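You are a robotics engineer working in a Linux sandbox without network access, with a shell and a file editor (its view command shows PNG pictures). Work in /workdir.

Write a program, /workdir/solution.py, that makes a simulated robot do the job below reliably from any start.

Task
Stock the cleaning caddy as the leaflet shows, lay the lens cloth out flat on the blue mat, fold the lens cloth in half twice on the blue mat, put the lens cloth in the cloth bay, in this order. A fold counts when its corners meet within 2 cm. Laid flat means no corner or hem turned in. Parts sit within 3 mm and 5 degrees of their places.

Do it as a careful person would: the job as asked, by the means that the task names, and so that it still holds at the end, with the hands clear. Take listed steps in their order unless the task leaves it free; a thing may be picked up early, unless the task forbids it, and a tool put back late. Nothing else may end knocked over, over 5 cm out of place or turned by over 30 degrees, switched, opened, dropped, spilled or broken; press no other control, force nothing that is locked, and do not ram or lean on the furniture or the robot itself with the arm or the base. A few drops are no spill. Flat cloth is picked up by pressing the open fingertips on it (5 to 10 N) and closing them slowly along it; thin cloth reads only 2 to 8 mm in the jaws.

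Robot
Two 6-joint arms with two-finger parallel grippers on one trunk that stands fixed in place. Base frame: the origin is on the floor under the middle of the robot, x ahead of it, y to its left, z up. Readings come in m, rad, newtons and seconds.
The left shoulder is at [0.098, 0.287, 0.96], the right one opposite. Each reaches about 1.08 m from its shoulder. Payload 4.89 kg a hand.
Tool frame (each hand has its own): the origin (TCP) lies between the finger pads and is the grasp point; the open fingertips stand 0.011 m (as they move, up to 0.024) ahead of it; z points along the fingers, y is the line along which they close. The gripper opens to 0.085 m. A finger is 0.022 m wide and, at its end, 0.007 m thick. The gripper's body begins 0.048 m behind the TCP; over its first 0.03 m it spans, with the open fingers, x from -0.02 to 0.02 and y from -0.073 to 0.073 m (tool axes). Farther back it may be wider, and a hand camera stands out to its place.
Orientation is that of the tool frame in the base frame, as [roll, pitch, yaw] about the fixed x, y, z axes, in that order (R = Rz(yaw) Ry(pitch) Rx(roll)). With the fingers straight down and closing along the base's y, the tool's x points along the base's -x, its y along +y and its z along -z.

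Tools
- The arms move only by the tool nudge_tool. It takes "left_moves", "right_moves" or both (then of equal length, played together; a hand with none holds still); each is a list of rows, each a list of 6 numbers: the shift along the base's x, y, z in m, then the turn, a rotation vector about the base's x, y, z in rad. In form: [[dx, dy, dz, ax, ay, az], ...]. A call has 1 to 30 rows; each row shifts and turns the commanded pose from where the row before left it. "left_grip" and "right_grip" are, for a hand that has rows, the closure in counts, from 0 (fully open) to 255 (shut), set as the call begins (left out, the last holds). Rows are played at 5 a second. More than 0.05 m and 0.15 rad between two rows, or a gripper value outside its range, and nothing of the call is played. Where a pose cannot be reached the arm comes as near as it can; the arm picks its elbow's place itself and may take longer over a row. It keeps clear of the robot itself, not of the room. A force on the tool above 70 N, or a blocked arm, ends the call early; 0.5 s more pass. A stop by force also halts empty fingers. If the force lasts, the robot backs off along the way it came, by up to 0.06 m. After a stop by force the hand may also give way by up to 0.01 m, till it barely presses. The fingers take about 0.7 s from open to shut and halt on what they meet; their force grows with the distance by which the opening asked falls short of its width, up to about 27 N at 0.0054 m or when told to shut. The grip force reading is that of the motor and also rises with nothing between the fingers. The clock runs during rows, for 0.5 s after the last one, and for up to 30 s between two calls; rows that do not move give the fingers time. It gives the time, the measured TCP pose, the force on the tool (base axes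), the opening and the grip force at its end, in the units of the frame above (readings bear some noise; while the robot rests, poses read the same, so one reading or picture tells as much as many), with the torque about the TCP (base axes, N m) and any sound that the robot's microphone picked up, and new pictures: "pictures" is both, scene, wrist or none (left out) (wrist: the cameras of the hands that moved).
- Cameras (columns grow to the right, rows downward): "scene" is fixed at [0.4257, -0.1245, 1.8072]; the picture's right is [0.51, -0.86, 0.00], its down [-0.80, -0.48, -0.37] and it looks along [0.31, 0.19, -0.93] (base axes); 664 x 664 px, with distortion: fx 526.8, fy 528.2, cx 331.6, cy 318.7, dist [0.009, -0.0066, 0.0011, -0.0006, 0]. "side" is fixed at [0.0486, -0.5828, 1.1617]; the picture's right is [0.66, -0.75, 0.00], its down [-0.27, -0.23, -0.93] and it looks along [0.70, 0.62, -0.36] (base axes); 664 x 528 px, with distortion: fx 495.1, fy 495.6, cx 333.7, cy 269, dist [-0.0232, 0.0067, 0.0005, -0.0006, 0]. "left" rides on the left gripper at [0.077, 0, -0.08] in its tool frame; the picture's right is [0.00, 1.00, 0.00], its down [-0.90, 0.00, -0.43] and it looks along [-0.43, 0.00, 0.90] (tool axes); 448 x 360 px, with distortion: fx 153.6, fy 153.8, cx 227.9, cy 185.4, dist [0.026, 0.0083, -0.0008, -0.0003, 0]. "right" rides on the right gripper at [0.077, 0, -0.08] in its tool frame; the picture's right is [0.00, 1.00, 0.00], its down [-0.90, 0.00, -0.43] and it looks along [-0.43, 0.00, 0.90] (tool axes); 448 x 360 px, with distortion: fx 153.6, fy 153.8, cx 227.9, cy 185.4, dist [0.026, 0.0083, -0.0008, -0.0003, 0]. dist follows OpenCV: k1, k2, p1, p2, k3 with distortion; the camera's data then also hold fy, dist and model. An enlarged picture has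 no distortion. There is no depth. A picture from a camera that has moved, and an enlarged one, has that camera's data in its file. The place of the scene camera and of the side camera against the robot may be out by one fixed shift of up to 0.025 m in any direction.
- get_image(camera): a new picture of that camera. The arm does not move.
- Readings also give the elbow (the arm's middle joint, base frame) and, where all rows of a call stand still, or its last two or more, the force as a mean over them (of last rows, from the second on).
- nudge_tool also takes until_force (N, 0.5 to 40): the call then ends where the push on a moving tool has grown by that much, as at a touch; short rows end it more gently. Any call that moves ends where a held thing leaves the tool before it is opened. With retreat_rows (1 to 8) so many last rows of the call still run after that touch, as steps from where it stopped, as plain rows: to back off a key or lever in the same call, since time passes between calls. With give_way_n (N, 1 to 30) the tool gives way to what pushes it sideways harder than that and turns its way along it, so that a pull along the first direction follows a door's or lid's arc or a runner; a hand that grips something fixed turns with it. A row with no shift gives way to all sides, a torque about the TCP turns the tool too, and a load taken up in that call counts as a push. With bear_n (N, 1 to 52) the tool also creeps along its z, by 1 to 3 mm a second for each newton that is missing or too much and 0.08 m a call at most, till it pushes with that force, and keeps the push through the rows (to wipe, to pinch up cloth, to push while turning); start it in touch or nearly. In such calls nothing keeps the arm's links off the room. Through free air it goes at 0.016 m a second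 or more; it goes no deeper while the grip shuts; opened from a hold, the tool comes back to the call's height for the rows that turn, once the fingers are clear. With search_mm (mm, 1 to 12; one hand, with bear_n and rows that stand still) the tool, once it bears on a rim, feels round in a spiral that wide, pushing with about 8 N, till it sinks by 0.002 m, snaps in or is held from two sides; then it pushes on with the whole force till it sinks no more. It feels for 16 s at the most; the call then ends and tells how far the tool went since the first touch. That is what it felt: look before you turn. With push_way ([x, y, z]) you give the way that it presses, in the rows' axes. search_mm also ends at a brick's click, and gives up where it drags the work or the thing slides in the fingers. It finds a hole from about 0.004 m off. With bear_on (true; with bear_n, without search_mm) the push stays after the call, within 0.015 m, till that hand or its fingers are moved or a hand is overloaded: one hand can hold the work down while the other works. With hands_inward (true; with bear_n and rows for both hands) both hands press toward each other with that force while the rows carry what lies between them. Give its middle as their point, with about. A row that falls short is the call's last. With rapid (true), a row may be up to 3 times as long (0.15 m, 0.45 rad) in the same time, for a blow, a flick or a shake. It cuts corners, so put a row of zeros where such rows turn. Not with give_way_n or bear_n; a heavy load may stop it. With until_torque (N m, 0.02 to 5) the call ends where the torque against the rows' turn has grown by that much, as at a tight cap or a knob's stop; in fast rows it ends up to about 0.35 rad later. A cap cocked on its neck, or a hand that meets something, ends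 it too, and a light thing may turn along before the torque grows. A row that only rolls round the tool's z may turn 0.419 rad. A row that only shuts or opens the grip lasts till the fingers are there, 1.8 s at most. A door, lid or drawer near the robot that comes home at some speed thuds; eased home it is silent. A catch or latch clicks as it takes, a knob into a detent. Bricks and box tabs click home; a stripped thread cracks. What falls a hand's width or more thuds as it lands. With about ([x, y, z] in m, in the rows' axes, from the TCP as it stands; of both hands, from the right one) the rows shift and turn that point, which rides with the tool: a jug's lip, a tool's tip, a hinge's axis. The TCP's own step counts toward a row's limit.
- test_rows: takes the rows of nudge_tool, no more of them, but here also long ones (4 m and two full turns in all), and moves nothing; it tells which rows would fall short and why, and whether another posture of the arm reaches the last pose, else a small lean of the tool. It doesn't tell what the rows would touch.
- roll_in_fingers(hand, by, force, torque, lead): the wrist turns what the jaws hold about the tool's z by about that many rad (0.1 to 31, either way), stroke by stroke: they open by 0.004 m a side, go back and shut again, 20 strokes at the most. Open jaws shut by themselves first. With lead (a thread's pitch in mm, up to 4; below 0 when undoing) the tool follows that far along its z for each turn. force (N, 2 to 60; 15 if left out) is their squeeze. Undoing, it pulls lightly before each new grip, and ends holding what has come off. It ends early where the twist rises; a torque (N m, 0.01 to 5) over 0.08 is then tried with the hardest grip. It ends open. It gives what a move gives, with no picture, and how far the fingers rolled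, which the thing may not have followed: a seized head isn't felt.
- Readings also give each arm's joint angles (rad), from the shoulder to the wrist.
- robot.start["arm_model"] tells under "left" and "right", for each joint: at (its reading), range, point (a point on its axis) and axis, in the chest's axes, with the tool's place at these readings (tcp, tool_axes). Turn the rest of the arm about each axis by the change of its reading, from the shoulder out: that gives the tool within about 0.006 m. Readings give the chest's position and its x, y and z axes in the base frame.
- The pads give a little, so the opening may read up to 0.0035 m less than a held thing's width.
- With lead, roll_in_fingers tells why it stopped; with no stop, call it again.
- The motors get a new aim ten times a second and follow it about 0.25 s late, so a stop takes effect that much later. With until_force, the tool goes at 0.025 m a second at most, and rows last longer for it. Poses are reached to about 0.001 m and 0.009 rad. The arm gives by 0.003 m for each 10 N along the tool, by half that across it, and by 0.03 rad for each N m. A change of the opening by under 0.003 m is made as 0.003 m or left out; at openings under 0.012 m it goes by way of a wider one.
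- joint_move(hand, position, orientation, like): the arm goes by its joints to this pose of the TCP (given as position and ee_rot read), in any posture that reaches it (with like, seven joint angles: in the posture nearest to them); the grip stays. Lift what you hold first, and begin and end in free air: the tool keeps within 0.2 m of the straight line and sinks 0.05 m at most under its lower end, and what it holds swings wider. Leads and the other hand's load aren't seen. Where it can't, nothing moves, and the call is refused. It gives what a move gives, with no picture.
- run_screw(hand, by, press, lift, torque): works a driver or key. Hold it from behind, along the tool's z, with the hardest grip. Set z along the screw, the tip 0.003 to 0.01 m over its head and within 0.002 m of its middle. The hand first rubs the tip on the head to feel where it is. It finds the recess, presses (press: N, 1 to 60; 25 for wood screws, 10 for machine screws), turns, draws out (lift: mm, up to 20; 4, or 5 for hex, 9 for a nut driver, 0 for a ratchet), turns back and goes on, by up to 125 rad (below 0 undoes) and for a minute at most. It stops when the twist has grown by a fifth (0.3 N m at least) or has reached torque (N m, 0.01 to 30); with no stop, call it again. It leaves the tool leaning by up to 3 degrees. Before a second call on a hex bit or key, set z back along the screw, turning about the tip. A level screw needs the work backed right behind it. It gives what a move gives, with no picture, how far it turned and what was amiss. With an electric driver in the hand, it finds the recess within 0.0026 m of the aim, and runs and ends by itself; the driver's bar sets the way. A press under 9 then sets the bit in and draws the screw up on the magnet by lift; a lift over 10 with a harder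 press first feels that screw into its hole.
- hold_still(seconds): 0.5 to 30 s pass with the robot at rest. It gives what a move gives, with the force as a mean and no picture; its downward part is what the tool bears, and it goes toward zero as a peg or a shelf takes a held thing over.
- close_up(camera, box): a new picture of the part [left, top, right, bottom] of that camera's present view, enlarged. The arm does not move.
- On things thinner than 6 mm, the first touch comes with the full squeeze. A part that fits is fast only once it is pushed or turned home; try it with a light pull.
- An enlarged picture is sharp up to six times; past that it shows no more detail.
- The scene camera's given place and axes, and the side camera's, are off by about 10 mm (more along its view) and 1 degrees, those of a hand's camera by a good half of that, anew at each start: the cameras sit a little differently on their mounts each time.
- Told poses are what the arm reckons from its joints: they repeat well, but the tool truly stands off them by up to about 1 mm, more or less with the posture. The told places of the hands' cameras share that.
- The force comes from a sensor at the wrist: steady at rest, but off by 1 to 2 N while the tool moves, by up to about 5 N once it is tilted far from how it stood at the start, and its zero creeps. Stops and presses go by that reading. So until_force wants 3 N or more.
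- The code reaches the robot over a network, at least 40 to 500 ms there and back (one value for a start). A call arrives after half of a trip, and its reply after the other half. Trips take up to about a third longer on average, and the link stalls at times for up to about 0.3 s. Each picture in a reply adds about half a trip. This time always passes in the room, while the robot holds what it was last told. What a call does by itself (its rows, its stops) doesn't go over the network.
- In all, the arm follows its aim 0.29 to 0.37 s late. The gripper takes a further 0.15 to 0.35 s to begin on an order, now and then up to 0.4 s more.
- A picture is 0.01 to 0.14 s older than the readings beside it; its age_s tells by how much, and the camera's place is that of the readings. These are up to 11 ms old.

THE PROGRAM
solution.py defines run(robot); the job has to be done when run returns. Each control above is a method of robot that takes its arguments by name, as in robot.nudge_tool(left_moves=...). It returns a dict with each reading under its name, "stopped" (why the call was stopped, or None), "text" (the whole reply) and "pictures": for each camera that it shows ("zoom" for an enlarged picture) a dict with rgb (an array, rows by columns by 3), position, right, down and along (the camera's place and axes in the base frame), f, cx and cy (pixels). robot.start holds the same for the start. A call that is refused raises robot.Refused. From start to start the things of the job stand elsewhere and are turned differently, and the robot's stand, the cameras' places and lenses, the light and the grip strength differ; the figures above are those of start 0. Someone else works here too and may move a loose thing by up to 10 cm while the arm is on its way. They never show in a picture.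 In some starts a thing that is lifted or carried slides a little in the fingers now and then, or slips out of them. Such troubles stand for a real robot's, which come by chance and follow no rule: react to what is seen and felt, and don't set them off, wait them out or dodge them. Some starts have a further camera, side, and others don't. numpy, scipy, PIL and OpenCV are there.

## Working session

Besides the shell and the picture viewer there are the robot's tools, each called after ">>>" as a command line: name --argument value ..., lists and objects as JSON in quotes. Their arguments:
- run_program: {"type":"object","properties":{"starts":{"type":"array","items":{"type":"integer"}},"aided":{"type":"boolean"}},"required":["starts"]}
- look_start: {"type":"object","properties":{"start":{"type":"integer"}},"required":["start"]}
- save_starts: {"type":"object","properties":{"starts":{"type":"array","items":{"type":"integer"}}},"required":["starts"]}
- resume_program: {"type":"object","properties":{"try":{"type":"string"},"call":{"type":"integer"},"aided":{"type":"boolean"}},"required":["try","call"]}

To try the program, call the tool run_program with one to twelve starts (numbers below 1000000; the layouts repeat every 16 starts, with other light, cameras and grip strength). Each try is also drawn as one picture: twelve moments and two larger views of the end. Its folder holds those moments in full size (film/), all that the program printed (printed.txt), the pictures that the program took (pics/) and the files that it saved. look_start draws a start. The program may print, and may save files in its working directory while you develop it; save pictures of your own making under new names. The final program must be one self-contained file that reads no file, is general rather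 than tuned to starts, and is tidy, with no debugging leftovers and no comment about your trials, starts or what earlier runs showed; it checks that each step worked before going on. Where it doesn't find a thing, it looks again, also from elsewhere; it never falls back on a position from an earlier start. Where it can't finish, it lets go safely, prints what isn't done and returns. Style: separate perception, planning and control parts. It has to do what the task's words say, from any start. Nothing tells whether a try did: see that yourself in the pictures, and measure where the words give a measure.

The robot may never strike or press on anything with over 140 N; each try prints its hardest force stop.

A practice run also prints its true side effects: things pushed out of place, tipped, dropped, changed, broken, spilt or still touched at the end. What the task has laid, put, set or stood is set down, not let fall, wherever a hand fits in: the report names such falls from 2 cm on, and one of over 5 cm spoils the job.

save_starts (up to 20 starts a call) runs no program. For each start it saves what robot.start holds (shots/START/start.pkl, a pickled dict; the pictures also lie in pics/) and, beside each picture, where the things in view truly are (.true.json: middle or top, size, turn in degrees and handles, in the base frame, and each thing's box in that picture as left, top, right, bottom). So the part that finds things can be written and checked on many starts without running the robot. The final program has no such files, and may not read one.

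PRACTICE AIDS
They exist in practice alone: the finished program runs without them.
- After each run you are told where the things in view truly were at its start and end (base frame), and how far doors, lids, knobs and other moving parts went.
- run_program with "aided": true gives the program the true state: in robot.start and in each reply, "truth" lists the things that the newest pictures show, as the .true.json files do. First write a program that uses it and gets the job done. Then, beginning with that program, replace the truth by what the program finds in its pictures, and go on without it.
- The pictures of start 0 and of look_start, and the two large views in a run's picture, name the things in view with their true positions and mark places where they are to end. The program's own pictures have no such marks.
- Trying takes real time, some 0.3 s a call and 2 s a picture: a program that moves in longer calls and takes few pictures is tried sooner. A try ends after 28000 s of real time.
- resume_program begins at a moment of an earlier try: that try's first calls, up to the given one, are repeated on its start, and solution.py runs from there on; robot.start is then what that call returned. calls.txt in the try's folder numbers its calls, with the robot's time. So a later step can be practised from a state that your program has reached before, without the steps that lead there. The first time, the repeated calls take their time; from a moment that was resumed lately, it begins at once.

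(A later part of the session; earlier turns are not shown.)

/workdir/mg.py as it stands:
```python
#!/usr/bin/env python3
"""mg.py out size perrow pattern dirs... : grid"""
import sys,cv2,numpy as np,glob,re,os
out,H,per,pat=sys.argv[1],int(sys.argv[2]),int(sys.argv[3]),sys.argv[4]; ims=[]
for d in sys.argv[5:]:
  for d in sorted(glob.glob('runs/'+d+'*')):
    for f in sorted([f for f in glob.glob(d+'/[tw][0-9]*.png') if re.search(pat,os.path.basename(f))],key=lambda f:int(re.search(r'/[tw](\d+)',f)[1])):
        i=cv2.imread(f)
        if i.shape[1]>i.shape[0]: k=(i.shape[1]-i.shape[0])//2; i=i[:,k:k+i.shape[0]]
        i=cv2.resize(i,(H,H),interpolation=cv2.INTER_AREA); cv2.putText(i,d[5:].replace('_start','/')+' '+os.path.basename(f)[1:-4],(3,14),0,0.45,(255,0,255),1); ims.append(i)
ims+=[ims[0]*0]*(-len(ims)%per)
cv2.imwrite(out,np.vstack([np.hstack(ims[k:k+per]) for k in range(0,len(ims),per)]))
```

>>> run_program --starts '[1,17,33,49,14,30,46,62,78,2,18,34]' --aided true

```text
start 1: the program ran to its end; ended at 328 s after 178 calls; force stops 0; side effects: cc cleaner on the floor; cc rinse on the floor; cc swabs on the floor; cc brush on the floor; cc loupe on the floor; cc tissue on the floor; picture: runs/037_start1/film.png
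truly, at the start (base frame, m): cleaning caddy middle [0.748, -0.5, 0.755], turned 2.0 degrees; lens cleaner bottle middle [0.803, 0.126, 0.786], turned 124.0 degrees; rinse bottle middle [0.762, 0.287, 0.786], turned 41.0 degrees; air blower middle [0.738, 0.406, 0.801], turned -100.0 degrees; swab tube middle [0.842, 0.359, 0.782], turned -139.0 degrees; lens brush middle [0.694, 0.305, 0.787], turned 165.0 degrees; loupe middle [0.661, 0.241, 0.767], turned -180.0 degrees; lens tissue pack middle [0.66, 0.157, 0.776], turned -102.0 degrees; lens cloth middle [0.906, 0.209, 0.747], its own corners [[0.894, 0.301, 0.756], [0.889, 0.083, 0.741], [0.914, 0.247, 0.744], [0.916, 0.154, 0.757]], 35% lying open; blue mat top [0.818, -0.125, 0.742], turned -90.0 degrees; cloth bay top [0.75, -0.566, 0.744], turned 2.0 degrees
truly, at the end (base frame, m): cleaning caddy middle [0.748, -0.5, 0.755], turned 2.0 degrees; lens cleaner bottle middle [0.479, 0.113, 0.018], turned 169.0 degrees; rinse bottle middle [0.48, 0.337, 0.046], turned 34.0 degrees; air blower middle [0.738, 0.406, 0.801], turned -100.0 degrees; swab tube middle [0.479, 0.788, 0.015], turned -178.0 degrees; lens brush middle [0.456, 0.42, 0.012], turned 2.0 degrees; loupe middle [0.48, 0.576, 0.021], turned -180.0 degrees; lens tissue pack middle [0.484, 0.207, 0.036], turned -110.0 degrees; lens cloth middle [0.748, -0.119, 0.753], its own corners [[0.664, -0.133, 0.743], [0.698, -0.188, 0.743], [0.717, -0.098, 0.743], [0.856, -0.082, 0.743]], 31% lying open; blue mat top [0.818, -0.125, 0.742], turned -90.0 degrees; cloth bay top [0.75, -0.566, 0.744], turned 2.0 degrees

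start 17: the program ran to its end; ended at 340 s after 182 calls; force stops 0; side effects: cc cleaner on the floor; cc rinse on the floor; cc swabs on the floor; cc brush on the floor; cc loupe on the floor; cc tissue on the floor; picture: runs/037_start17/film.png
truly, at the start (base frame, m): cleaning caddy middle [0.748, -0.5, 0.755], turned 2.0 degrees; lens cleaner bottle middle [0.803, 0.126, 0.786], turned 124.0 degrees; rinse bottle middle [0.762, 0.287, 0.786], turned 41.0 degrees; air blower middle [0.738, 0.406, 0.801], turned -100.0 degrees; swab tube middle [0.842, 0.359, 0.782], turned -139.0 degrees; lens brush middle [0.694, 0.305, 0.787], turned 165.0 degrees; loupe middle [0.661, 0.241, 0.767], turned -180.0 degrees; lens tissue pack middle [0.66, 0.157, 0.776], turned -102.0 degrees; lens cloth middle [0.906, 0.209, 0.747], its own corners [[0.894, 0.301, 0.756], [0.889, 0.083, 0.741], [0.914, 0.247, 0.744], [0.916, 0.154, 0.757]], 35% lying open; blue mat top [0.818, -0.125, 0.742], turned -90.0 degrees; cloth bay top [0.75, -0.566, 0.744], turned 2.0 degrees
truly, at the end (base frame, m): cleaning caddy middle [0.748, -0.5, 0.755], turned 2.0 degrees; lens cleaner bottle middle [0.468, 0.122, 0.018], turned -177.0 degrees; rinse bottle middle [0.636, 0.378, 0.018], turned 179.0 degrees; air blower middle [0.738, 0.406, 0.801], turned -100.0 degrees; swab tube middle [0.551, 0.394, 0.015], turned -104.0 degrees; lens brush middle [0.418, 0.416, 0.012], turned 17.0 degrees; loupe middle [0.482, 0.291, 0.027], turned -178.0 degrees; lens tissue pack middle [0.48, 0.212, 0.036], turned -92.0 degrees; lens cloth middle [0.762, -0.119, 0.755], its own corners [[0.747, -0.103, 0.749], [0.703, -0.203, 0.743], [0.74, -0.113, 0.743], [0.766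, -0.088, 0.776]], 26% lying open; blue mat top [0.818, -0.125, 0.742], turned -90.0 degrees; cloth bay top [0.75, -0.566, 0.744], turned 2.0 degrees; leaflet middle [1.146, -0.141, 0.873], turned -93.0 degrees

start 33: the program ran to its end; ended at 335 s after 166 calls; force stops 0; side effects: cc cleaner on the floor; cc rinse on the floor; cc swabs on the floor; cc brush on the floor; cc loupe on the floor; cc tissue on the floor; picture: runs/037_start33/film.png
truly, at the start (base frame, m): cleaning caddy middle [0.748, -0.5, 0.755], turned 2.0 degrees; lens cleaner bottle middle [0.803, 0.126, 0.786], turned 124.0 degrees; rinse bottle middle [0.762, 0.287, 0.786], turned 41.0 degrees; air blower middle [0.738, 0.406, 0.801], turned -100.0 degrees; swab tube middle [0.842, 0.359, 0.782], turned -139.0 degrees; lens brush middle [0.694, 0.305, 0.787], turned 165.0 degrees; loupe middle [0.661, 0.241, 0.767], turned -180.0 degrees; lens tissue pack middle [0.66, 0.157, 0.776], turned -102.0 degrees; lens cloth middle [0.906, 0.209, 0.747], its own corners [[0.894, 0.301, 0.756], [0.889, 0.083, 0.741], [0.914, 0.247, 0.744], [0.916, 0.154, 0.757]], 35% lying open; blue mat top [0.818, -0.125, 0.742], turned -90.0 degrees; cloth bay top [0.75, -0.566, 0.744], turned 2.0 degrees
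truly, at the end (base frame, m): cleaning caddy middle [0.748, -0.5, 0.755], turned 2.0 degrees; lens cleaner bottle middle [0.565, 0.23, 0.018], turned -43.0 degrees; rinse bottle middle [0.192, 0.392, 0.018], turned 162.0 degrees; air blower middle [0.738, 0.406, 0.801], turned -100.0 degrees; swab tube middle [0.499, 0.38, 0.015], turned -66.0 degrees; lens brush middle [0.243, 0.432, 0.012], turned -171.0 degrees; loupe middle [0.562, 0.127, 0.021], turned 101.0 degrees; lens tissue pack middle [0.479, 0.156, 0.036], turned -94.0 degrees; lens cloth middle [0.741, -0.116, 0.751], its own corners [[0.69, -0.175, 0.768], [0.67, -0.191, 0.743], [0.68, -0.156, 0.751], [0.714, -0.179, 0.754]], 28% lying open; blue mat top [0.818, -0.125, 0.742], turned -90.0 degrees; cloth bay top [0.75, -0.566, 0.744], turned 2.0 degrees

start 49: the program ran to its end; ended at 308 s after 167 calls; force stops 1, the hardest at 74 N; side effects: cc cleaner on the floor; cc rinse on the floor; cc swabs on the floor; cc brush on the floor; cc loupe on the floor; cc tissue on the floor; picture: runs/037_start49/film.png
truly, at the start (base frame, m): cleaning caddy middle [0.748, -0.5, 0.755], turned 2.0 degrees; lens cleaner bottle middle [0.803, 0.126, 0.786], turned 124.0 degrees; rinse bottle middle [0.762, 0.287, 0.786], turned 41.0 degrees; air blower middle [0.738, 0.406, 0.801], turned -100.0 degrees; swab tube middle [0.842, 0.359, 0.782], turned -139.0 degrees; lens brush middle [0.694, 0.305, 0.787], turned 165.0 degrees; loupe middle [0.661, 0.241, 0.767], turned -180.0 degrees; lens tissue pack middle [0.66, 0.157, 0.776], turned -102.0 degrees; lens cloth middle [0.906, 0.209, 0.747], its own corners [[0.894, 0.301, 0.756], [0.889, 0.083, 0.741], [0.914, 0.247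, 0.744], [0.916, 0.154, 0.757]], 35% lying open; blue mat top [0.818, -0.125, 0.742], turned -90.0 degrees; cloth bay top [0.75, -0.566, 0.744], turned 2.0 degrees
truly, at the end (base frame, m): cleaning caddy middle [0.748, -0.5, 0.755], turned 2.0 degrees; lens cleaner bottle middle [0.544, 0.096, 0.018], turned -104.0 degrees; rinse bottle middle [0.369, 0.299, 0.018], turned -22.0 degrees; air blower middle [0.738, 0.406, 0.801], turned -100.0 degrees; swab tube middle [0.615, 0.412, 0.015], turned -101.0 degrees; lens brush middle [-0.075, 0.337, 0.012], turned 8.0 degrees; loupe middle [0.525, 0.232, 0.021], turned -18.0 degrees; lens tissue pack middle [0.476, 0.188, 0.036], turned -106.0 degrees; lens cloth middle [0.753, -0.126, 0.752], its own corners [[0.725, -0.163, 0.743], [0.701, -0.158, 0.745], [0.707, -0.153, 0.743], [0.68, -0.203, 0.743]], 29% lying open; blue mat top [0.818, -0.125, 0.742], turned -90.0 degrees; cloth bay top [0.75, -0.566, 0.744], turned 2.0 degrees

start 14: the program ran to its end; ended at 302 s after 170 calls; force stops 0; side effects: cc cleaner on the floor; cc rinse on the floor; cc blower on the floor; cc swabs on the floor; cc loupe on the floor; cc tissue on the floor; picture: runs/037_start14/film.png
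truly, at the start (base frame, m): cleaning caddy middle [0.79, -0.414, 0.755], turned 96.0 degrees; lens cleaner bottle middle [0.714, 0.153, 0.786], turned -45.0 degrees; rinse bottle middle [0.643, 0.147, 0.786], turned -80.0 degrees; air blower middle [0.799, 0.206, 0.801], turned -88.0 degrees; swab tube middle [0.646, 0.393, 0.782], turned -19.0 degrees; lens brush middle [0.775, 0.454, 0.787], turned 88.0 degrees; loupe middle [0.757, 0.372, 0.767], turned 134.0 degrees; lens tissue pack middle [0.684, 0.22, 0.776], turned -158.0 degrees; lens cloth middle [0.906, 0.259, 0.747], its own corners [[0.894, 0.351, 0.756], [0.889, 0.133, 0.741], [0.914, 0.297, 0.744], [0.916, 0.204, 0.757]], 35% lying open; blue mat top [0.818, -0.075, 0.742], turned -90.0 degrees; cloth bay top [0.855, -0.406, 0.744], turned 96.0 degrees
truly, at the end (base frame, m): cleaning caddy middle [0.79, -0.414, 0.755], turned 96.0 degrees; lens cleaner bottle middle [0.112, 0.333, 0.018], turned 76.0 degrees; rinse bottle middle [0.605, 0.145, 0.018], turned 85.0 degrees; air blower middle [1.229, 0.333, 0.024], turned 139.0 degrees; swab tube middle [0.244, -0.011, 0.015], turned 13.0 degrees; lens brush middle [0.775, 0.454, 0.787], turned 88.0 degrees; loupe middle [0.48, 0.423, 0.027], turned 131.0 degrees; lens tissue pack middle [0.476, 0.267, 0.036], turned -151.0 degrees; lens cloth middle [0.747, -0.069, 0.751], its own corners [[0.657, -0.11, 0.743], [0.674, -0.139, 0.743], [0.718, -0.042, 0.743], [0.687, -0.111, 0.758]], 28% lying open; blue mat top [0.818, -0.075, 0.742], turned -90.0 degrees; cloth bay top [0.855, -0.406, 0.744], turned 96.0 degrees

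start 30: the program ran to its end; ended at 300 s after 170 calls; force stops 0; side effects: cc cleaner on the floor; cc rinse on the floor; cc blower on the floor; cc swabs on the floor; cc loupe on the floor; cc tissue on the floor; picture: runs/037_start30/film.png
truly, at the start (base frame, m): cleaning caddy middle [0.79, -0.413, 0.755], turned 96.0 degrees; lens cleaner bottle middle [0.713, 0.153, 0.786], turned -45.0 degrees; rinse bottle middle [0.643, 0.147, 0.786], turned -80.0 degrees; air blower middle [0.799, 0.206, 0.801], turned -88.0 degrees; swab tube middle [0.646, 0.393, 0.782], turned -19.0 degrees; lens brush middle [0.775, 0.454, 0.787], turned 88.0 degrees; loupe middle [0.757, 0.372, 0.767], turned 134.0 degrees; lens tissue pack middle [0.684, 0.22, 0.776], turned -158.0 degrees; lens cloth middle [0.906, 0.26, 0.747], its own corners [[0.894, 0.352, 0.756], [0.889, 0.134, 0.741], [0.914, 0.298, 0.744], [0.916, 0.205, 0.757]], 35% lying open; blue mat top [0.818, -0.075, 0.742], turned -90.0 degrees; cloth bay top [0.855, -0.406, 0.744], turned 96.0 degrees
truly, at the end (base frame, m): cleaning caddy middle [0.79, -0.413, 0.755], turned 96.0 degrees; lens cleaner bottle middle [0.48, 0.204, 0.046], turned -45.0 degrees; rinse bottle middle [0.508, 0.116, 0.018], turned 18.0 degrees; air blower middle [0.515, 0.641, 0.024], turned -6.0 degrees; swab tube middle [-0.369, 0.776, 0.015], turned 144.0 degrees; lens brush middle [0.775, 0.454, 0.787], turned 88.0 degrees; loupe middle [0.588, 0.485, 0.027], turned 122.0 degrees; lens tissue pack middle [0.904, 0.406, 0.028], turned -162.0 degrees; lens cloth middle [0.759, -0.089, 0.751], its own corners [[0.687, 0.01, 0.743], [0.696, -0.006, 0.745], [0.717, 0.001, 0.749], [0.754, -0.168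, 0.743]], 27% lying open; blue mat top [0.818, -0.075, 0.742], turned -90.0 degrees; cloth bay top [0.855, -0.406, 0.744], turned 96.0 degrees

start 46: the program ran to its end; ended at 347 s after 157 calls; force stops 0; side effects: cc cleaner on the floor; cc rinse on the floor; cc swabs on the floor; cc loupe on the floor; cc tissue on the floor; cc blower was dropped, not set down; picture: runs/037_start46/film.png
truly, at the start (base frame, m): cleaning caddy middle [0.79, -0.414, 0.755], turned 96.0 degrees; lens cleaner bottle middle [0.714, 0.153, 0.786], turned -45.0 degrees; rinse bottle middle [0.643, 0.147, 0.786], turned -80.0 degrees; air blower middle [0.799, 0.206, 0.801], turned -88.0 degrees; swab tube middle [0.646, 0.393, 0.782], turned -19.0 degrees; lens brush middle [0.775, 0.454, 0.787], turned 88.0 degrees; loupe middle [0.757, 0.372, 0.767], turned 134.0 degrees; lens tissue pack middle [0.684, 0.22, 0.776], turned -158.0 degrees; lens cloth middle [0.906, 0.259, 0.747], its own corners [[0.894, 0.351, 0.756], [0.889, 0.133, 0.741], [0.914, 0.297, 0.744], [0.916, 0.204, 0.757]], 35% lying open; blue mat top [0.818, -0.075, 0.742], turned -90.0 degrees; cloth bay top [0.855, -0.406, 0.744], turned 96.0 degrees
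truly, at the end (base frame, m): cleaning caddy middle [0.79, -0.414, 0.755], turned 96.0 degrees; lens cleaner bottle middle [0.467, 0.256, 0.026], turned -7.0 degrees; rinse bottle middle [0.389, 0.281, 0.018], turned -133.0 degrees; air blower middle [0.617, 0.246, 0.764], turned -101.0 degrees; swab tube middle [-0.437, 0.371, 0.015], turned 155.0 degrees; lens brush middle [0.775, 0.454, 0.787], turned 88.0 degrees; loupe middle [0.688, -0.005, 0.021], turned 31.0 degrees; lens tissue pack middle [0.473, 0.322, 0.011], turned -173.0 degrees; lens cloth middle [0.77, -0.089, 0.751], its own corners [[0.691, 0.006, 0.752], [0.701, -0.006, 0.751], [0.731, -0.007, 0.761], [0.801, -0.153, 0.743]], 28% lying open; blue mat top [0.818, -0.075, 0.742], turned -90.0 degrees; cloth bay top [0.855, -0.406, 0.744], turned 96.0 degrees

start 62: the program ran to its end; ended at 273 s after 161 calls; force stops 0; side effects: cc cleaner on the floor; cc rinse on the floor; cc blower on the floor; cc swabs on the floor; cc loupe on the floor; cc tissue on the floor; picture: runs/037_start62/film.png
truly, at the start (base frame, m): cleaning caddy middle [0.79, -0.413, 0.755], turned 96.0 degrees; lens cleaner bottle middle [0.713, 0.153, 0.786], turned -45.0 degrees; rinse bottle middle [0.643, 0.147, 0.786], turned -80.0 degrees; air blower middle [0.799, 0.206, 0.801], turned -88.0 degrees; swab tube middle [0.646, 0.393, 0.782], turned -19.0 degrees; lens brush middle [0.775, 0.454, 0.787], turned 88.0 degrees; loupe middle [0.757, 0.372, 0.767], turned 134.0 degrees; lens tissue pack middle [0.684, 0.22, 0.776], turned -158.0 degrees; lens cloth middle [0.906, 0.26, 0.747], its own corners [[0.894, 0.352, 0.756], [0.889, 0.134, 0.741], [0.914, 0.298, 0.744], [0.916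, 0.205, 0.757]], 35% lying open; blue mat top [0.818, -0.075, 0.742], turned -90.0 degrees; cloth bay top [0.855, -0.406, 0.744], turned 96.0 degrees
truly, at the end (base frame, m): cleaning caddy middle [0.79, -0.413, 0.755], turned 96.0 degrees; lens cleaner bottle middle [0.539, 0.214, 0.018], turned 16.0 degrees; rinse bottle middle [0.664, 0.103, 0.018], turned -69.0 degrees; air blower middle [1.039, -0.127, 0.024], turned 21.0 degrees; swab tube middle [0.527, 0.565, 0.015], turned 130.0 degrees; lens brush middle [0.775, 0.454, 0.787], turned 88.0 degrees; loupe middle [0.445, 0.836, 0.027], turned 119.0 degrees; lens tissue pack middle [0.451, 0.318, 0.011], turned -154.0 degrees; lens cloth middle [0.749, -0.064, 0.756], its own corners [[0.693, -0.13, 0.743], [0.668, -0.093, 0.743], [0.692, -0.122, 0.748], [0.689, -0.132, 0.751]], 27% lying open; blue mat top [0.818, -0.075, 0.742], turned -90.0 degrees; cloth bay top [0.855, -0.406, 0.744], turned 96.0 degrees

start 78: the program ran to its end; ended at 305 s after 171 calls; force stops 0; side effects: cc cleaner on the floor; cc rinse on the floor; cc blower on the floor; cc swabs on the floor; cc loupe on the floor; cc tissue on the floor; picture: runs/037_start78/film.png
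truly, at the start (base frame, m): cleaning caddy middle [0.79, -0.414, 0.755], turned 96.0 degrees; lens cleaner bottle middle [0.714, 0.153, 0.786], turned -45.0 degrees; rinse bottle middle [0.643, 0.147, 0.786], turned -80.0 degrees; air blower middle [0.799, 0.206, 0.801], turned -88.0 degrees; swab tube middle [0.646, 0.393, 0.782], turned -19.0 degrees; lens brush middle [0.775, 0.454, 0.787], turned 88.0 degrees; loupe middle [0.757, 0.372, 0.767], turned 134.0 degrees; lens tissue pack middle [0.684, 0.22, 0.776], turned -158.0 degrees; lens cloth middle [0.906, 0.259, 0.747], its own corners [[0.894, 0.351, 0.756], [0.889, 0.133, 0.741], [0.914, 0.297, 0.744], [0.916, 0.204, 0.757]], 35% lying open; blue mat top [0.818, -0.075, 0.742], turned -90.0 degrees; cloth bay top [0.855, -0.406, 0.744], turned 96.0 degrees
truly, at the end (base frame, m): cleaning caddy middle [0.79, -0.414, 0.755], turned 96.0 degrees; lens cleaner bottle middle [0.143, 0.726, 0.018], turned -110.0 degrees; rinse bottle middle [0.472, -0.107, 0.018], turned 69.0 degrees; air blower middle [0.443, 0.244, 0.024], turned 100.0 degrees; swab tube middle [-1.332, 1.245, 0.015], turned 117.0 degrees; lens brush middle [0.775, 0.454, 0.787], turned 88.0 degrees; loupe middle [0.824, 0.541, 0.021], turned 33.0 degrees; lens tissue pack middle [0.464, 0.313, 0.011], turned -159.0 degrees; lens cloth middle [0.762, -0.094, 0.749], its own corners [[0.678, -0.128, 0.777], [0.679, -0.136, 0.743], [0.684, -0.144, 0.743], [0.69, -0.119, 0.768]], 28% lying open; blue mat top [0.818, -0.075, 0.742], turned -90.0 degrees; cloth bay top [0.855, -0.406, 0.744], turned 96.0 degrees

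start 2: the program ran to its end; ended at 285 s after 164 calls; force stops 0; side effects: cc cleaner on the floor; cc rinse on the floor; cc swabs on the floor; cc loupe on the floor; cc tissue on the floor; picture: runs/037_start2/film.png
truly, at the start (base frame, m): cleaning caddy middle [0.825, -0.462, 0.755], turned 7.0 degrees; lens cleaner bottle middle [0.737, 0.232, 0.786], turned -125.0 degrees; rinse bottle middle [0.705, 0.131, 0.787], turned -165.0 degrees; air blower middle [0.877, 0.423, 0.801], turned 94.0 degrees; swab tube middle [0.677, 0.19, 0.782], turned 110.0 degrees; lens brush middle [0.914, 0.489, 0.787], turned 180.0 degrees; loupe middle [0.718, 0.394, 0.767], turned -62.0 degrees; lens tissue pack middle [0.818, 0.272, 0.776], turned 48.0 degrees; lens cloth middle [0.956, 0.259, 0.747], its own corners [[0.944, 0.351, 0.756], [0.939, 0.133, 0.741], [0.964, 0.297, 0.744], [0.966, 0.204, 0.757]], 35% lying open; blue mat top [0.868, -0.075, 0.742], turned -90.0 degrees; cloth bay top [0.834, -0.528, 0.744], turned 7.0 degrees
truly, at the end (base frame, m): cleaning caddy middle [0.825, -0.462, 0.755], turned 7.0 degrees; lens cleaner bottle middle [0.701, 0.257, 0.018], turned 157.0 degrees; rinse bottle middle [0.485, 0.203, 0.046], turned 158.0 degrees; air blower middle [0.877, 0.423, 0.801], turned 94.0 degrees; swab tube middle [0.601, 0.067, 0.015], turned 108.0 degrees; lens brush middle [0.914, 0.489, 0.787], turned 180.0 degrees; loupe middle [0.464, 0.682, 0.021], turned -155.0 degrees; lens tissue pack middle [0.239, 0.403, 0.011], turned -111.0 degrees; lens cloth middle [0.795, -0.062, 0.753], its own corners [[0.709, -0.126, 0.746], [0.723, -0.132, 0.743], [0.798, -0.078, 0.743], [0.727, -0.128, 0.752]], 25%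 lying open; blue mat top [0.868, -0.075, 0.742], turned -90.0 degrees; cloth bay top [0.834, -0.528, 0.744], turned 7.0 degrees

start 18: the program ran to its end; ended at 299 s after 167 calls; force stops 0; side effects: cc cleaner on the floor; cc rinse on the floor; cc swabs on the floor; cc loupe on the floor; cc tissue on the floor; picture: runs/037_start18/film.png
truly, at the start (base frame, m): cleaning caddy middle [0.825, -0.462, 0.755], turned 7.0 degrees; lens cleaner bottle middle [0.737, 0.232, 0.786], turned -125.0 degrees; rinse bottle middle [0.705, 0.131, 0.787], turned -165.0 degrees; air blower middle [0.877, 0.423, 0.801], turned 94.0 degrees; swab tube middle [0.677, 0.19, 0.782], turned 110.0 degrees; lens brush middle [0.914, 0.489, 0.787], turned 180.0 degrees; loupe middle [0.718, 0.394, 0.767], turned -62.0 degrees; lens tissue pack middle [0.818, 0.272, 0.776], turned 48.0 degrees; lens cloth middle [0.956, 0.259, 0.747], its own corners [[0.944, 0.351, 0.756], [0.939, 0.133, 0.741], [0.964, 0.297, 0.744], [0.966, 0.204, 0.757]], 35% lying open; blue mat top [0.868, -0.075, 0.742], turned -90.0 degrees; cloth bay top [0.834, -0.528, 0.744], turned 7.0 degrees
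truly, at the end (base frame, m): cleaning caddy middle [0.825, -0.462, 0.755], turned 7.0 degrees; lens cleaner bottle middle [0.444, 0.23, 0.018], turned -22.0 degrees; rinse bottle middle [0.492, 0.139, 0.018], turned 167.0 degrees; air blower middle [0.877, 0.423, 0.801], turned 94.0 degrees; swab tube middle [0.792, 0.057, 0.015], turned -59.0 degrees; lens brush middle [0.914, 0.489, 0.787], turned 180.0 degrees; loupe middle [0.495, 0.452, 0.027], turned 0.0 degrees; lens tissue pack middle [0.345, 0.511, 0.011], turned -71.0 degrees; lens cloth middle [0.82, -0.052, 0.755], its own corners [[0.731, -0.126, 0.744], [0.825, -0.051, 0.747], [0.807, 0.004, 0.743], [0.751, -0.115, 0.748]], 24% lying open; blue mat top [0.868, -0.075, 0.742], turned -90.0 degrees; cloth bay top [0.834, -0.528, 0.744], turned 7.0 degrees

start 34: the program ran to its end; ended at 289 s after 159 calls; force stops 0; side effects: cc cleaner on the floor; cc rinse on the floor; cc swabs on the floor; cc loupe on the floor; cc tissue on the floor; picture: runs/037_start34/film.png
truly, at the start (base frame, m): cleaning caddy middle [0.825, -0.462, 0.755], turned 7.0 degrees; lens cleaner bottle middle [0.737, 0.232, 0.786], turned -125.0 degrees; rinse bottle middle [0.705, 0.131, 0.787], turned -165.0 degrees; air blower middle [0.877, 0.423, 0.801], turned 94.0 degrees; swab tube middle [0.677, 0.19, 0.782], turned 110.0 degrees; lens brush middle [0.914, 0.489, 0.787], turned 180.0 degrees; loupe middle [0.718, 0.394, 0.767], turned -62.0 degrees; lens tissue pack middle [0.818, 0.272, 0.776], turned 48.0 degrees; lens cloth middle [0.956, 0.259, 0.747], its own corners [[0.944, 0.351, 0.756], [0.939, 0.133, 0.741], [0.964, 0.297, 0.744], [0.966, 0.204, 0.757]], 35% lying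 open; blue mat top [0.868, -0.075, 0.742], turned -90.0 degrees; cloth bay top [0.834, -0.528, 0.744], turned 7.0 degrees
truly, at the end (base frame, m): cleaning caddy middle [0.825, -0.462, 0.755], turned 7.0 degrees; lens cleaner bottle middle [0.561, 0.155, 0.018], turned -148.0 degrees; rinse bottle middle [0.388, 0.377, 0.018], turned 177.0 degrees; air blower middle [0.877, 0.423, 0.801], turned 94.0 degrees; swab tube middle [0.338, -0.64, 0.015], turned -176.0 degrees; lens brush middle [0.914, 0.489, 0.787], turned 180.0 degrees; loupe middle [0.302, 0.562, 0.021], turned -117.0 degrees; lens tissue pack middle [0.481, 0.322, 0.036], turned 60.0 degrees; lens cloth middle [0.818, -0.079, 0.758], its own corners [[0.829, -0.129, 0.743], [0.73, -0.126, 0.743], [0.748, -0.123, 0.743], [0.831, -0.114, 0.757]], 23% lying open; blue mat top [0.868, -0.075, 0.742], turned -90.0 degrees; cloth bay top [0.834, -0.528, 0.744], turned 7.0 degrees
```

```bash
cd /workdir; for s in 1 17 33 49 14 30 46 62 78 2 18 34; do echo "== $s"; grep -E "^GAP (f|hang)|PINCH f[23]|stopped:|free pair|TROUBLE" runs/037_start$s/log.txt | cut -c1-150; done; python3 mg.py v/a.png 190 8 'f[123].png' 037
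```

```text
== 1
GAP f1       D-A ( -1  24   1) C-B ( -1  10  -6)
PINCH f2 [0.0027, 0.0042] Ar[ -2. -21.  -4.] Dr[ 0. -4. 13.]
   free pair [ 36. -37.  -7.]
GAP f2       rel A: D ( 18  28   7) C (-20  20  -6) B ( 22 -14 -16) zA 21 max xy 54 xyz 55
   [146 276] stopped: stopped in row 1 (right hand): the held thing left the tool; the commanded pose is now the measured 
PINCH f3 [0.0034, 0.0023] Br[-4. 11. -3.] Dr[-24.  55.  30.]
GAP hang     rel A: D ( 75  74 -157) C (-18  56 -58) B ( 26 -39 -24) zA 181 max xy 123 xyz 189
GAP f3       rel A: D (189  53   0) C ( 53  35   0) B ( 34 -55   0) zA 1 max xy 196 xyz 196
PINCH f3 [0.0, 0.0]
GAP hang     rel A: D (189  53   0) C ( 53  35   0) B ( 34 -55   0) zA 1 max xy 196 xyz 196
GAP f3       rel A: D (192  51   0) C ( 53  35   0) B ( 34 -55   0) zA 1 max xy 199 xyz 199
== 17
GAP f1       D-A (  4  29   0) C-B (  0  15  -8)
PINCH f2 [0.0032, 0.0032] Ar[ -3. -23.  -1.] Dr[12. 21. -6.]
   free pair [  9. -52.   5.]
GAP f2       rel A: D ( 51  53  -5) C (  1  28 -15) B (  9 -20 -15) zA 16 max xy 84 xyz 85
PINCH f3 [0.0036, 0.0092] Ar[-38.  31. -18.] Br[ 2.  3. -2.] Cr[ -1.  47. -18.]
GAP hang     D-A ( 91  47  45) C-B (-114  77 -155)
GAP f3       rel A: D ( 12  17  22) C (-12  -5  -7) B (-49 -95  -7) zA 8 max xy 128 xyz 131
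PINCH f3 [0.0, 0.0]
GAP hang     rel A: D ( 12  17  22) C (-12  -5  -7) B (-49 -95  -7) zA 8 max xy 128 xyz 131
TROUBLE time
== 33
GAP f1       D-A (  0  18   4) C-B ( -1  -3   3)
PINCH f2 [0.0024, 0.0036] Ar[ -1. -23.  14.] Dr[  1. -10.  19.]
   free pair [ -4. -26. -13.]
GAP f2       rel A: D ( 14  11   8) C ( 10  14  -8) B (  5 -14 -20) zA 21 max xy 28 xyz 39
PINCH f3 [0.0036, 0.0071] Ar[-6. -0. 32.] Br[ -7. -10.  30.] Cr[-7. 19. 13.] Dr[ 0.  4. 12.]
GAP hang     rel A: D (  3   2 -21) C ( -1  18 -18) B ( -3  -9   0) zA 192 max xy 27 xyz 33
GAP f3       rel A: D ( 24  -5 -15) C (  8  13 -12) B ( -3 -24  -5) zA 35 max xy 39 xyz 39
PINCH f3 [0.0041, 0.0032]
GAP hang     rel A: D (  5  -1  36) C ( 47   5 -42) B ( 12 -21 -28) zA 43 max xy 47 xyz 89
GAP f3       rel A: D ( 24  -4 -14) C (-10  19 -17) B (-20 -16 -25) zA 26 max xy 46 xyz 47
== 49
GAP f1       D-A ( -1  20   3) C-B (  0   6   2)
PINCH f2 [0.0025, 0.0044] Ar[ -3. -23.   7.] Dr[-2. -5.  9.]
   free pair [-25.  16.  -6.]
GAP f2       rel A: D ( -1  23   6) C ( 16  -2   5) B (-13  16  -3) zA 4 max xy 34 xyz 35
   [134 253] stopped: stopped in row 1 (right hand): the force on the tool passed its limit at 74 N (the readings are from
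PINCH f3 [0.0032, 0.0391] Ar[-24.  -8. -20.] Br[-16.   9. -20.] Cr[ 21. -17. -17.] Dr[-27.  17. -22.]
GAP hang     rel A: D ( 50 -11  -6) C ( 38  -3 -85) B ( 38 -11 -38) zA 116 max xy 51 xyz 93
GAP f3       rel A: D (-19 -58   0) C ( 58 -15   0) B ( 36 -24   0) zA 1 max xy 88 xyz 88
PINCH f3 [0.004, 0.0032] Br[-52.  -9. -19.] Cr[-20.   6. -19.]
GAP hang     rel A: D (-29  -8  -5) C (-25  32   7) B (-19  35   3) zA 50 max xy 44 xyz 45
GAP f3       rel A: D (-45 -40   0) C (-18  10   0) B (-24   5   2) zA 1 max xy 60 xyz 60
== 14
GAP f1       D-A (  2  25   4) C-B (  0  12   1)
PINCH f2 [0.0029, 0.0035] Ar[ -2. -11.  17.] Dr[ 0. -4. 12.]
   free pair [ 21. -41.   0.]
GAP f2       rel A: D ( 19  10   4) C ( -9  20  -6) B ( 12 -21  -7) zA 8 max xy 46 xyz 46
PINCH f3 [0.0032, 0.0096]
GAP hang     rel A: D ( -7   2  28) C ( 13   7 -22) B ( 10 -36   5) zA 28 max xy 43 xyz 54
GAP f3       rel A: D ( 25   2  10) C (  3   9   0) B (  5 -29   0) zA 1 max xy 38 xyz 38
PINCH f3 [0.0035, 0.0029] Ar[-13.  16.  46.] Br[ 0. -8. -2.] Dr[ 8. 16. 15.]
GAP hang     rel A: D ( 14  -1 -34) C (-34 103 -98) B (  2 -23 -48) zA 206 max xy 131 xyz 146
GAP f3       rel A: D ( 30  -1  15) C ( 61  68   0) B ( 17 -29   0) zA 1 max xy 107 xyz 107
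== 30
GAP f1       D-A ( 18  -5  -1) C-B (  8  -3   5)
PINCH f2 [0.004, 0.0032] Bl[-19.   2.  -4.] Cl[-28.   5.   8.]
   free pair [ 4. 48. -1.]
GAP f2       rel A: D ( -3 -49   0) C ( 27 -20  14) B ( 11 -24   2) zA 1 max xy 49 xyz 49
PINCH f3 [0.004, 0.0032]
GAP hang     rel A: D ( -6 -50  -8) C (-19 -11  42) B ( -5 -18  14) zA 20 max xy 50 xyz 65
GAP f3       rel A: D (-13 -47   2) C ( 37 -12  10) B (  5 -19   2) zA 1 max xy 61 xyz 62
PINCH f3 [0.0025, 0.0053] Al[-12.  24.  -9.] Bl[-0.  5. -2.] Cl[ 5. 16. -3.] Dl[-34. -37. -12.]
GAP hang     D-A (  0 -189 -96) C-B (  4  11  -2)
GAP f3       rel A: D ( 67 -178   0) C ( 30  -9   6) B (  9 -16   2) zA 1 max xy 190 xyz 190
== 46
   [28 52] stopped: stopped in row 4 (left hand): the held thing left the tool; the commanded pose is now the measured o
GAP f1       D-A ( 18  -4   8) C-B (  8   2   5)
PINCH f2 [0.0061, 0.0043] Bl[ 3. -1. 14.] Cl[-13.  -1.  11.]
   free pair [-12.  33.   5.]
GAP f2       rel A: D ( 15 -34  -6) C ( 38 -21  16) B ( 26 -34  19) zA 7 max xy 43 xyz 47
   [135 302] stopped: stopped in row 2 (right hand): the held thing left the tool; the commanded pose is now the measured 
PINCH f3 [0.0014, 0.0079] Al[ 9. 27.  5.] Bl[ 1. 12.  2.] Cl[13. 10.  2.] Dl[-0. -5. -4.]
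GAP hang     D-A (-22 -159 -130) C-B ( 15  -1 -16)
GAP f3       rel A: D (110 -159  -9) C ( 40 -13  10) B ( 10 -12  -1) zA 10 max xy 193 xyz 194
PINCH f3 [0.0, 0.0] Dr[ -8. -12. -46.]
TROUBLE time
== 62
GAP f1       D-A (  5  26   2) C-B ( -1  18   2)
PINCH f2 [0.0024, 0.004] Ar[ -1. -16.  -3.] Dr[-1. -0. 10.]
   free pair [-37.  15. -11.]
GAP f2       rel A: D ( -5  15  14) C (  3 -11   8) B (-35   3  -2) zA 3 max xy 40 xyz 42
PINCH f3 [0.0033, 0.002] Ar[  8. -24. -19.] Br[-21. -12. -19.] Cr[ 19. -33. -10.] Dr[-2. -4. 11.]
GAP hang     rel A: D ( 32   6  70) C (-33  17  -5) B (-38  63  12) zA 102 max xy 90 xyz 107
GAP f3       rel A: D (-57   6   0) C (-45  59   0) B (-10  32   0) zA 1 max xy 74 xyz 74
PINCH f3 [0.004, 0.0024]
GAP hang     rel A: D (-15  -3  -1) C ( -1  -9 -29) B ( -2  23 -45) zA 54 max xy 32 xyz 53
GAP f3       rel A: D ( -4  -2   8) C ( -1   8   5) B (-25  37   0) zA 1 max xy 45 xyz 45
== 78
GAP f1       D-A (  2  25   2) C-B ( -4   5   3)
PINCH f2 [0.0029, 0.004] Ar[ -0. -14.   7.] Dr[-0.  2. 11.]
   free pair [-12.  12.  -2.]
GAP f2       rel A: D ( -5  14  -9) C (  7  -5 -18) B ( -5   6 -23) zA 24 max xy 22 xyz 24
PINCH f3 [0.0022, 0.0115] Ar[-6. -9. 36.] Br[-1. -9. -2.] Cr[  5. -19.  -4.] Dr[-13.   8.  29.]
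GAP hang     rel A: D (  0  12  -8) C (  0 -23 -39) B ( -1 -12 -40) zA 200 max xy 35 xyz 47
GAP f3       rel A: D ( 11  10  -9) C (  6 -17 -35) B (  1  -9 -35) zA 36 max xy 27 xyz 39
PINCH f3 [0.0, 0.0]
GAP hang     rel A: D ( 11  10  -9) C (  6 -17 -35) B (  1  -9 -35) zA 36 max xy 27 xyz 39
GAP f3       rel A: D ( 12   9  -9) C (  6 -16 -34) B (  1  -8 -34) zA 35 max xy 26 xyz 38
== 2
GAP f1       D-A (  1  22   3) C-B ( -1   1   1)
PINCH f2 [0.0023, 0.0037] Ar[ -2. -20.  -1.] Dr[-4. -3. 37.]
   free pair [-1. -1.  5.]
GAP f2       rel A: D ( -1  21  16) C ( 15   7  -1) B ( 13   6   3) zA 2 max xy 21 xyz 27
PINCH f3 [0.0039, 0.0039] Ar[  1. -18.  -1.] Br[  2. -15.   2.] Cr[-26. -13. -20.] Dr[-5.  6. 16.]
GAP hang     rel A: D ( -1  25  16) C (-19 132 -105) B (  1   3   3) zA 160 max xy 133 xyz 170
GAP f3       rel A: D (  7  12  10) C (133 125   0) B ( 15   3   1) zA 1 max xy 183 xyz 183
PINCH f3 [0.0032, 0.0037] Cl[ -5.  11. -22.]
GAP hang     rel A: D ( -6   0  26) C ( 84  36  68) B (  9 -15  10) zA 25 max xy 97 xyz 114
GAP f3       rel A: D ( 18  -2   6) C ( 89  48  -3) B ( 14  -6  -3) zA 4 max xy 101 xyz 101
== 18
GAP f1       D-A (  1  20   1) C-B ( -5   7   6)
PINCH f2 [0.0055, 0.0043] Ar[ -4. -22.  -2.] Dr[-2.  1.  7.]
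   free pair [-4. -6.  1.]
GAP f2       rel A: D (  8  17   2) C (  6   4  -7) B (  1  -2  -6) zA 7 max xy 20 xyz 22
PINCH f3 [0.0215, 0.058] Ar[-21. -14.   2.] Br[-14. -17.   3.] Cr[ -9. -10.   1.] Dr[-14.   2.   6.]
GAP hang     rel A: D (  1   7  -1) C (-66 134 -78) B (-70 129 -80) zA 186 max xy 149 xyz 169
GAP f3       rel A: D ( 16   6   4) C ( 80 147  -1) B ( 97  91   3) zA 2 max xy 167 xyz 167
PINCH f3 [0.0, 0.0]
GAP hang     rel A: D ( 15   6   4) C ( 80 147  -1) B ( 97  91   3) zA 2 max xy 167 xyz 167
GAP f3       rel A: D ( 20  11   4) C ( 76 130  -1) B ( 94  75   3) zA 2 max xy 151 xyz 151
== 34
GAP f1       D-A (  4  24   4) C-B ( -2   3   5)
PINCH f2 [0.0023, 0.0023] Ar[ -3. -25.  12.] Dr[11. 21. -5.]
   free pair [  1. -40.   0.]
GAP f2       rel A: D ( 38  51   3) C ( -7  31 -10) B ( -6 -10 -10) zA 11 max xy 75 xyz 76
PINCH f3 [0.0037, 0.0039] Dr[-57.  20.  -6.]
GAP hang     rel A: D ( 15  33  55) C ( 25  -3 -34) B ( 18 -11 -33) zA 43 max xy 44 xyz 98
GAP f3       rel A: D ( 60  30   0) C (-15   3 -14) B (-27  -9 -14) zA 15 max xy 95 xyz 96
PINCH f3 [0.0048, 0.0064] Ar[ 9. -2. -6.] Br[-1. -3. -2.] Cr[ 1.  5. -6.] Dr[48. 27. -6.]
GAP hang     rel A: D (  8  13  15) C ( 72   7 152) B ( 71   1 156) zA 1 max xy 72 xyz 171
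GAP f3       rel A: D (  2  15  14) C (-81   6   0) B (-99   3   0) zA 1 max xy 102 xyz 103
```

View /workdir/v/a.png

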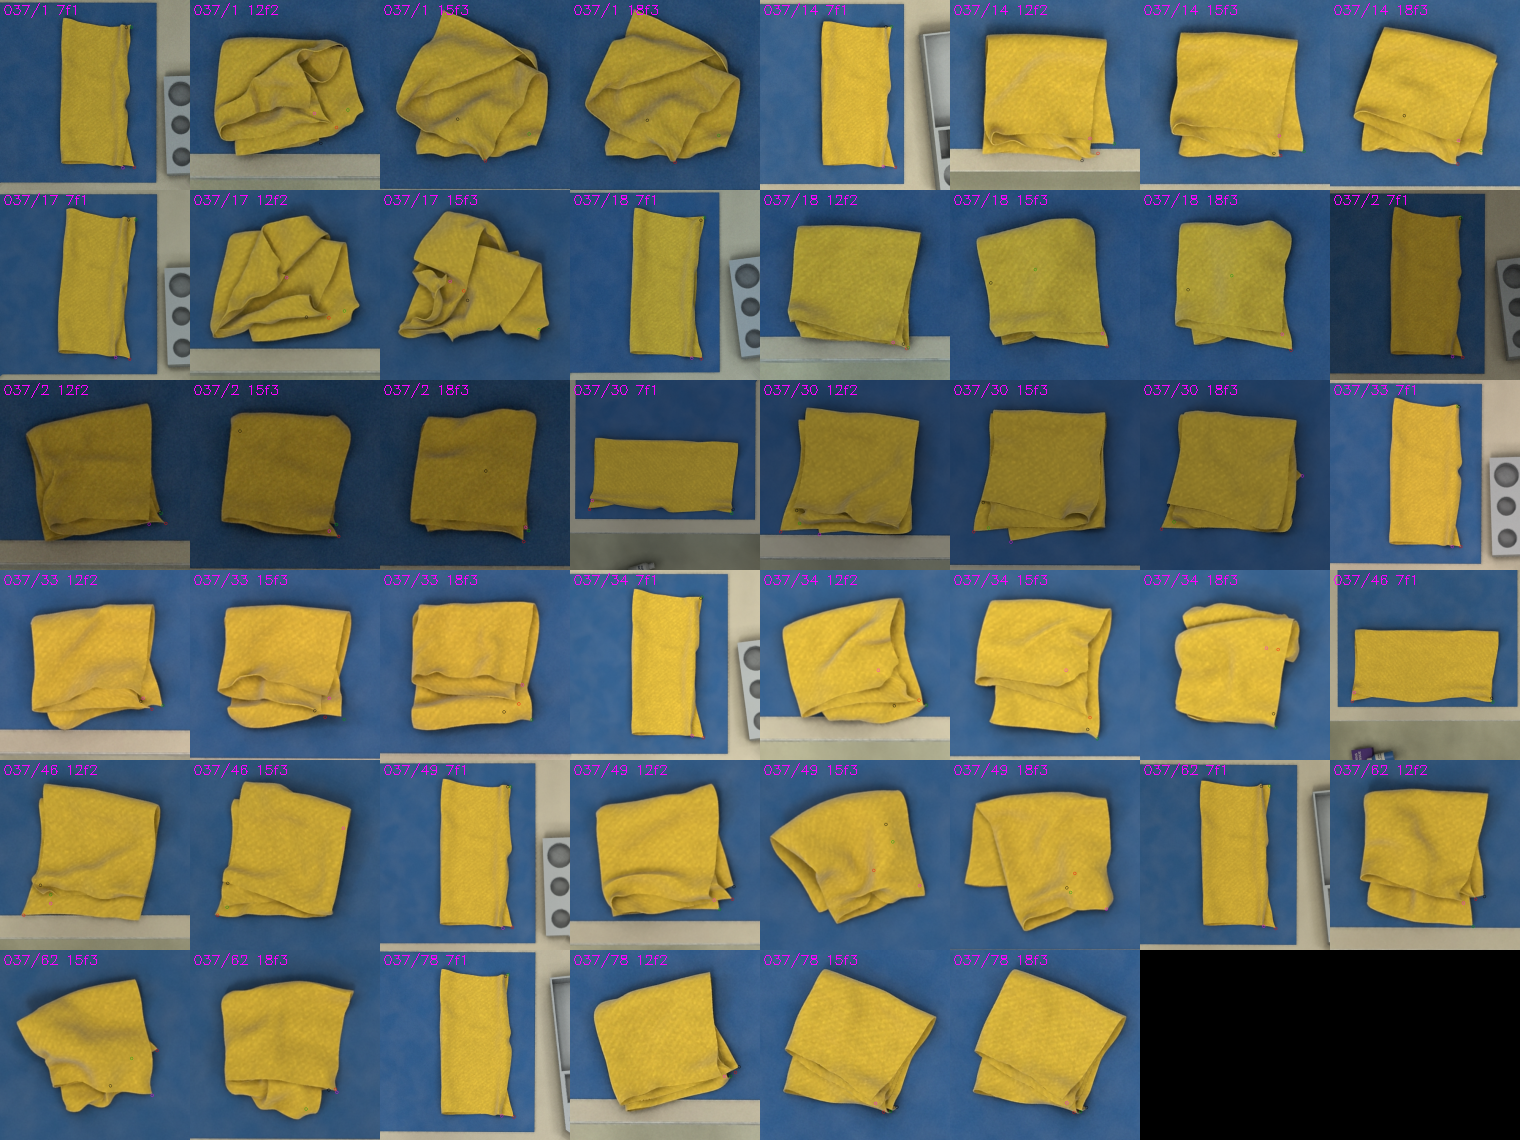

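```bash
cd /workdir && for s in 2 33 1 30; do echo == $s; grep -E "r1 cloth|hanging f1|f1 cloth|seen|widths|PINCH f1|^span" -A0 runs/037_start$s/log.txt | grep -v '^--' | cut -c1-200 | head -9; done; for s in 1 17 33 49 14 30 46 62 78 2 18 34; do grep -E "   seen" runs/037_start$s/log.txt | head -2 | cut -c1-170; done; python3 mg.py v/a.png 500 3 'r1.png|f1.png' 037_start2 037_start33 037_start78;  python3 mg.py v/b.png 250 6 'f1free|f1[RL]|f2free' 037_start2 037_start33 037_start78
```

```text
== 2
[80 144] r1 cloth [[1.011, 0.074, 0.753], [1.007, -0.216, 0.747], [0.706, -0.218, 0.751], [0.712, 0.077, 0.743]] 1.0 0.753
span [ 0.7207 -0.0719  0.7444] 1.55 0.267 True 0.1584059322817976
PINCH f1 [0.0023, 0.0021] Dl[-0. 10.  2.] Cr[ -0. -13.   4.]
   hanging f1 [[-156.  -20.   23.]
   seen left landed [ -9. -23.  -1.] err [array([ 4., -0., -2.]), array([ 6.,  1., -2.])]
   seen right landed [-10. -19.   4.] err [array([-3., -2., -7.]), array([-1.,  3., -7.])]
widths 0.270 0.270
[103 187] f1 cloth [[0.713, -0.218, 0.746], [1.006, -0.214, 0.751], [1.005, -0.213, 0.752], [0.714, -0.196, 0.749]] 0.5 0.761
span [ 0.7185 -0.1409  0.7444] 1.57 0.107 True 0.01588337194458994
== 33
[84 177] r1 cloth [[0.958, 0.021, 0.753], [0.955, -0.271, 0.748], [0.655, -0.275, 0.743], [0.662, 0.023, 0.743]] 0.99 0.753
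span [ 0.6684 -0.1271  0.7445] 1.55 0.268 True 0.1592311753986313
PINCH f1 [0.0024, 0.0024] Dl[-0. 13. -0.] Cr[  0. -14.  -0.]
   hanging f1 [[-155.  -15.   21.]
   seen left landed [ -6. -26.  -1.] err [array([ 3., -1., -1.]), array([ 7.,  2., -1.])]
   seen right landed [ -6. -18.  -2.] err [array([-9.,  0., -0.]), array([-6.,  2., -0.])]
widths 0.271 0.271
[106 220] f1 cloth [[0.663, -0.272, 0.747], [0.958, -0.265, 0.743], [0.957, -0.268, 0.746], [0.663, -0.254, 0.751]] 0.51 0.761
span [ 0.6665 -0.1961  0.7445] 1.56 0.105 True 0.014516252366369428
== 1
[96 180] r1 cloth [[0.958, 0.028, 0.757], [0.94, -0.266, 0.744], [0.65, -0.263, 0.743], [0.664, 0.034, 0.743]] 0.98 0.757
span [ 0.6684 -0.1164  0.745 ] 1.53 0.267 True 0.15850101141839767
PINCH f1 [0.0023, 0.0023] Dl[ 0. 16. -0.] Cr[ -1. -12.  -2.]
   hanging f1 [[-159.   -6.   22.]
   seen left landed [-11. -24.  -0.] err [array([ 3., -2., -2.]), array([ 5.,  1., -2.])]
   seen right landed [-12. -12.  13.] err [array([ -4., -10., -15.]), array([ -1.,  -6., -15.])]
widths 0.270 0.269
[118 220] f1 cloth [[0.661, -0.269, 0.747], [0.956, -0.262, 0.755], [0.955, -0.252, 0.749], [0.66, -0.245, 0.748]] 0.5 0.76
span [ 0.6654 -0.1899  0.745 ] 1.53 0.111 True 0.019890513311343713
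== 30
[88 159] r1 cloth [[0.952, 0.077, 0.743], [0.954, -0.219, 0.745], [0.655, -0.231, 0.745], [0.649, 0.064, 0.743]] 1.0 0.748
span [ 0.6637 -0.0846  0.7447] 1.59 0.267 True 0.15787799868168495
PINCH f1 [0.0025, 0.0025] Dl[-1. 13. -2.] Cr[  0. -15.   1.]
   hanging f1 [[   3.  158.   19.]
   seen left landed [-9. 12.  2.] err [array([-2., -3., -4.]), array([ 2., -5., -4.])]
   seen right landed [-17.   6.  -4.] err [array([4., 3., 2.]), array([5., 3., 2.])]
widths 0.269 0.275
[110 194] f1 cloth [[0.65, 0.084, 0.748], [0.642, -0.215, 0.743], [0.65, -0.218, 0.748], [0.668, 0.079, 0.747]] 0.51 0.76
span [ 0.7171 -0.2206  0.7447] 3.00 0.107 True 0.019662525827860267
   seen left landed [-11. -24.  -0.] err [array([ 3., -2., -2.]), array([ 5.,  1., -2.])]
   seen right landed [-12. -12.  13.] err [array([ -4., -10., -15.]), array([ -1.,  -6., -15.])]
   seen left landed [-11. -10.  -0.] err [array([ 4., -2., -2.]), array([ 9.,  0., -2.])]
   seen right landed [-11. -10.  12.] err [array([ -3.,  -9., -14.]), array([ -2.,  -6., -14.])]
   seen left landed [ -6. -26.  -1.] err [array([ 3., -1., -1.]), array([ 7.,  2., -1.])]
   seen right landed [ -6. -18.  -2.] err [array([-9.,  0., -0.]), array([-6.,  2., -0.])]
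   seen left landed [ -9. -22.  -1.] err [array([ 3., -0., -1.]), array([ 6.,  2., -1.])]
   seen right landed [ -9. -18.   4.] err [array([-4., -2., -6.]), array([-1.,  3., -6.])]
   seen left landed [ -7. -51.  -1.] err [array([ 4., -1., -2.]), array([ 7.,  3., -2.])]
   seen right landed [ -9. -42.   6.] err [array([-4., -2., -9.]), array([-1.,  3., -9.])]
   seen left landed [-9. 12.  2.] err [array([-2., -3., -4.]), array([ 2., -5., -4.])]
   seen right landed [-17.   6.  -4.] err [array([4., 3., 2.]), array([5., 3., 2.])]
   seen left landed [-18.  12.  -3.] err [array([-0., -3.,  0.]), array([ 1., -6.,  0.])]
   seen right landed [-20.   9.   1.] err [array([-1.,  4., -4.]), array([ 2.,  2., -4.])]
   seen left landed [ -9. -25.  -1.] err [array([ 4., -1., -1.]), array([ 7.,  2., -1.])]
   seen right landed [ -2. -13.  -0.] err [array([-4., -0., -2.]), array([-3.,  2., -2.])]
   seen left landed [ -3. -26.   2.] err [array([ 3., -1., -4.]), array([ 5.,  3., -4.])]
   seen right landed [-13. -14.  -1.] err [array([-5.,  1., -1.]), array([-5.,  4., -1.])]
   seen left landed [ -9. -23.  -1.] err [array([ 4., -0., -2.]), array([ 6.,  1., -2.])]
   seen right landed [-10. -19.   4.] err [array([-3., -2., -7.]), array([-1.,  3., -7.])]
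   seen left landed [-15. -32.   2.] err [array([ 4., -4., -5.]), array([ 5., -0., -5.])]
   seen right landed [-11. -38.   1.] err [array([-2., -1., -4.]), array([-1.,  3., -4.])]
   seen left landed [ -8. -19.  -2.] err [array([ 2.,  0., -0.]), array([ 5.,  1., -0.])]
   seen right landed [ -9. -16.  -0.] err [array([-3.,  0., -2.]), array([-3.,  3., -2.])]
```

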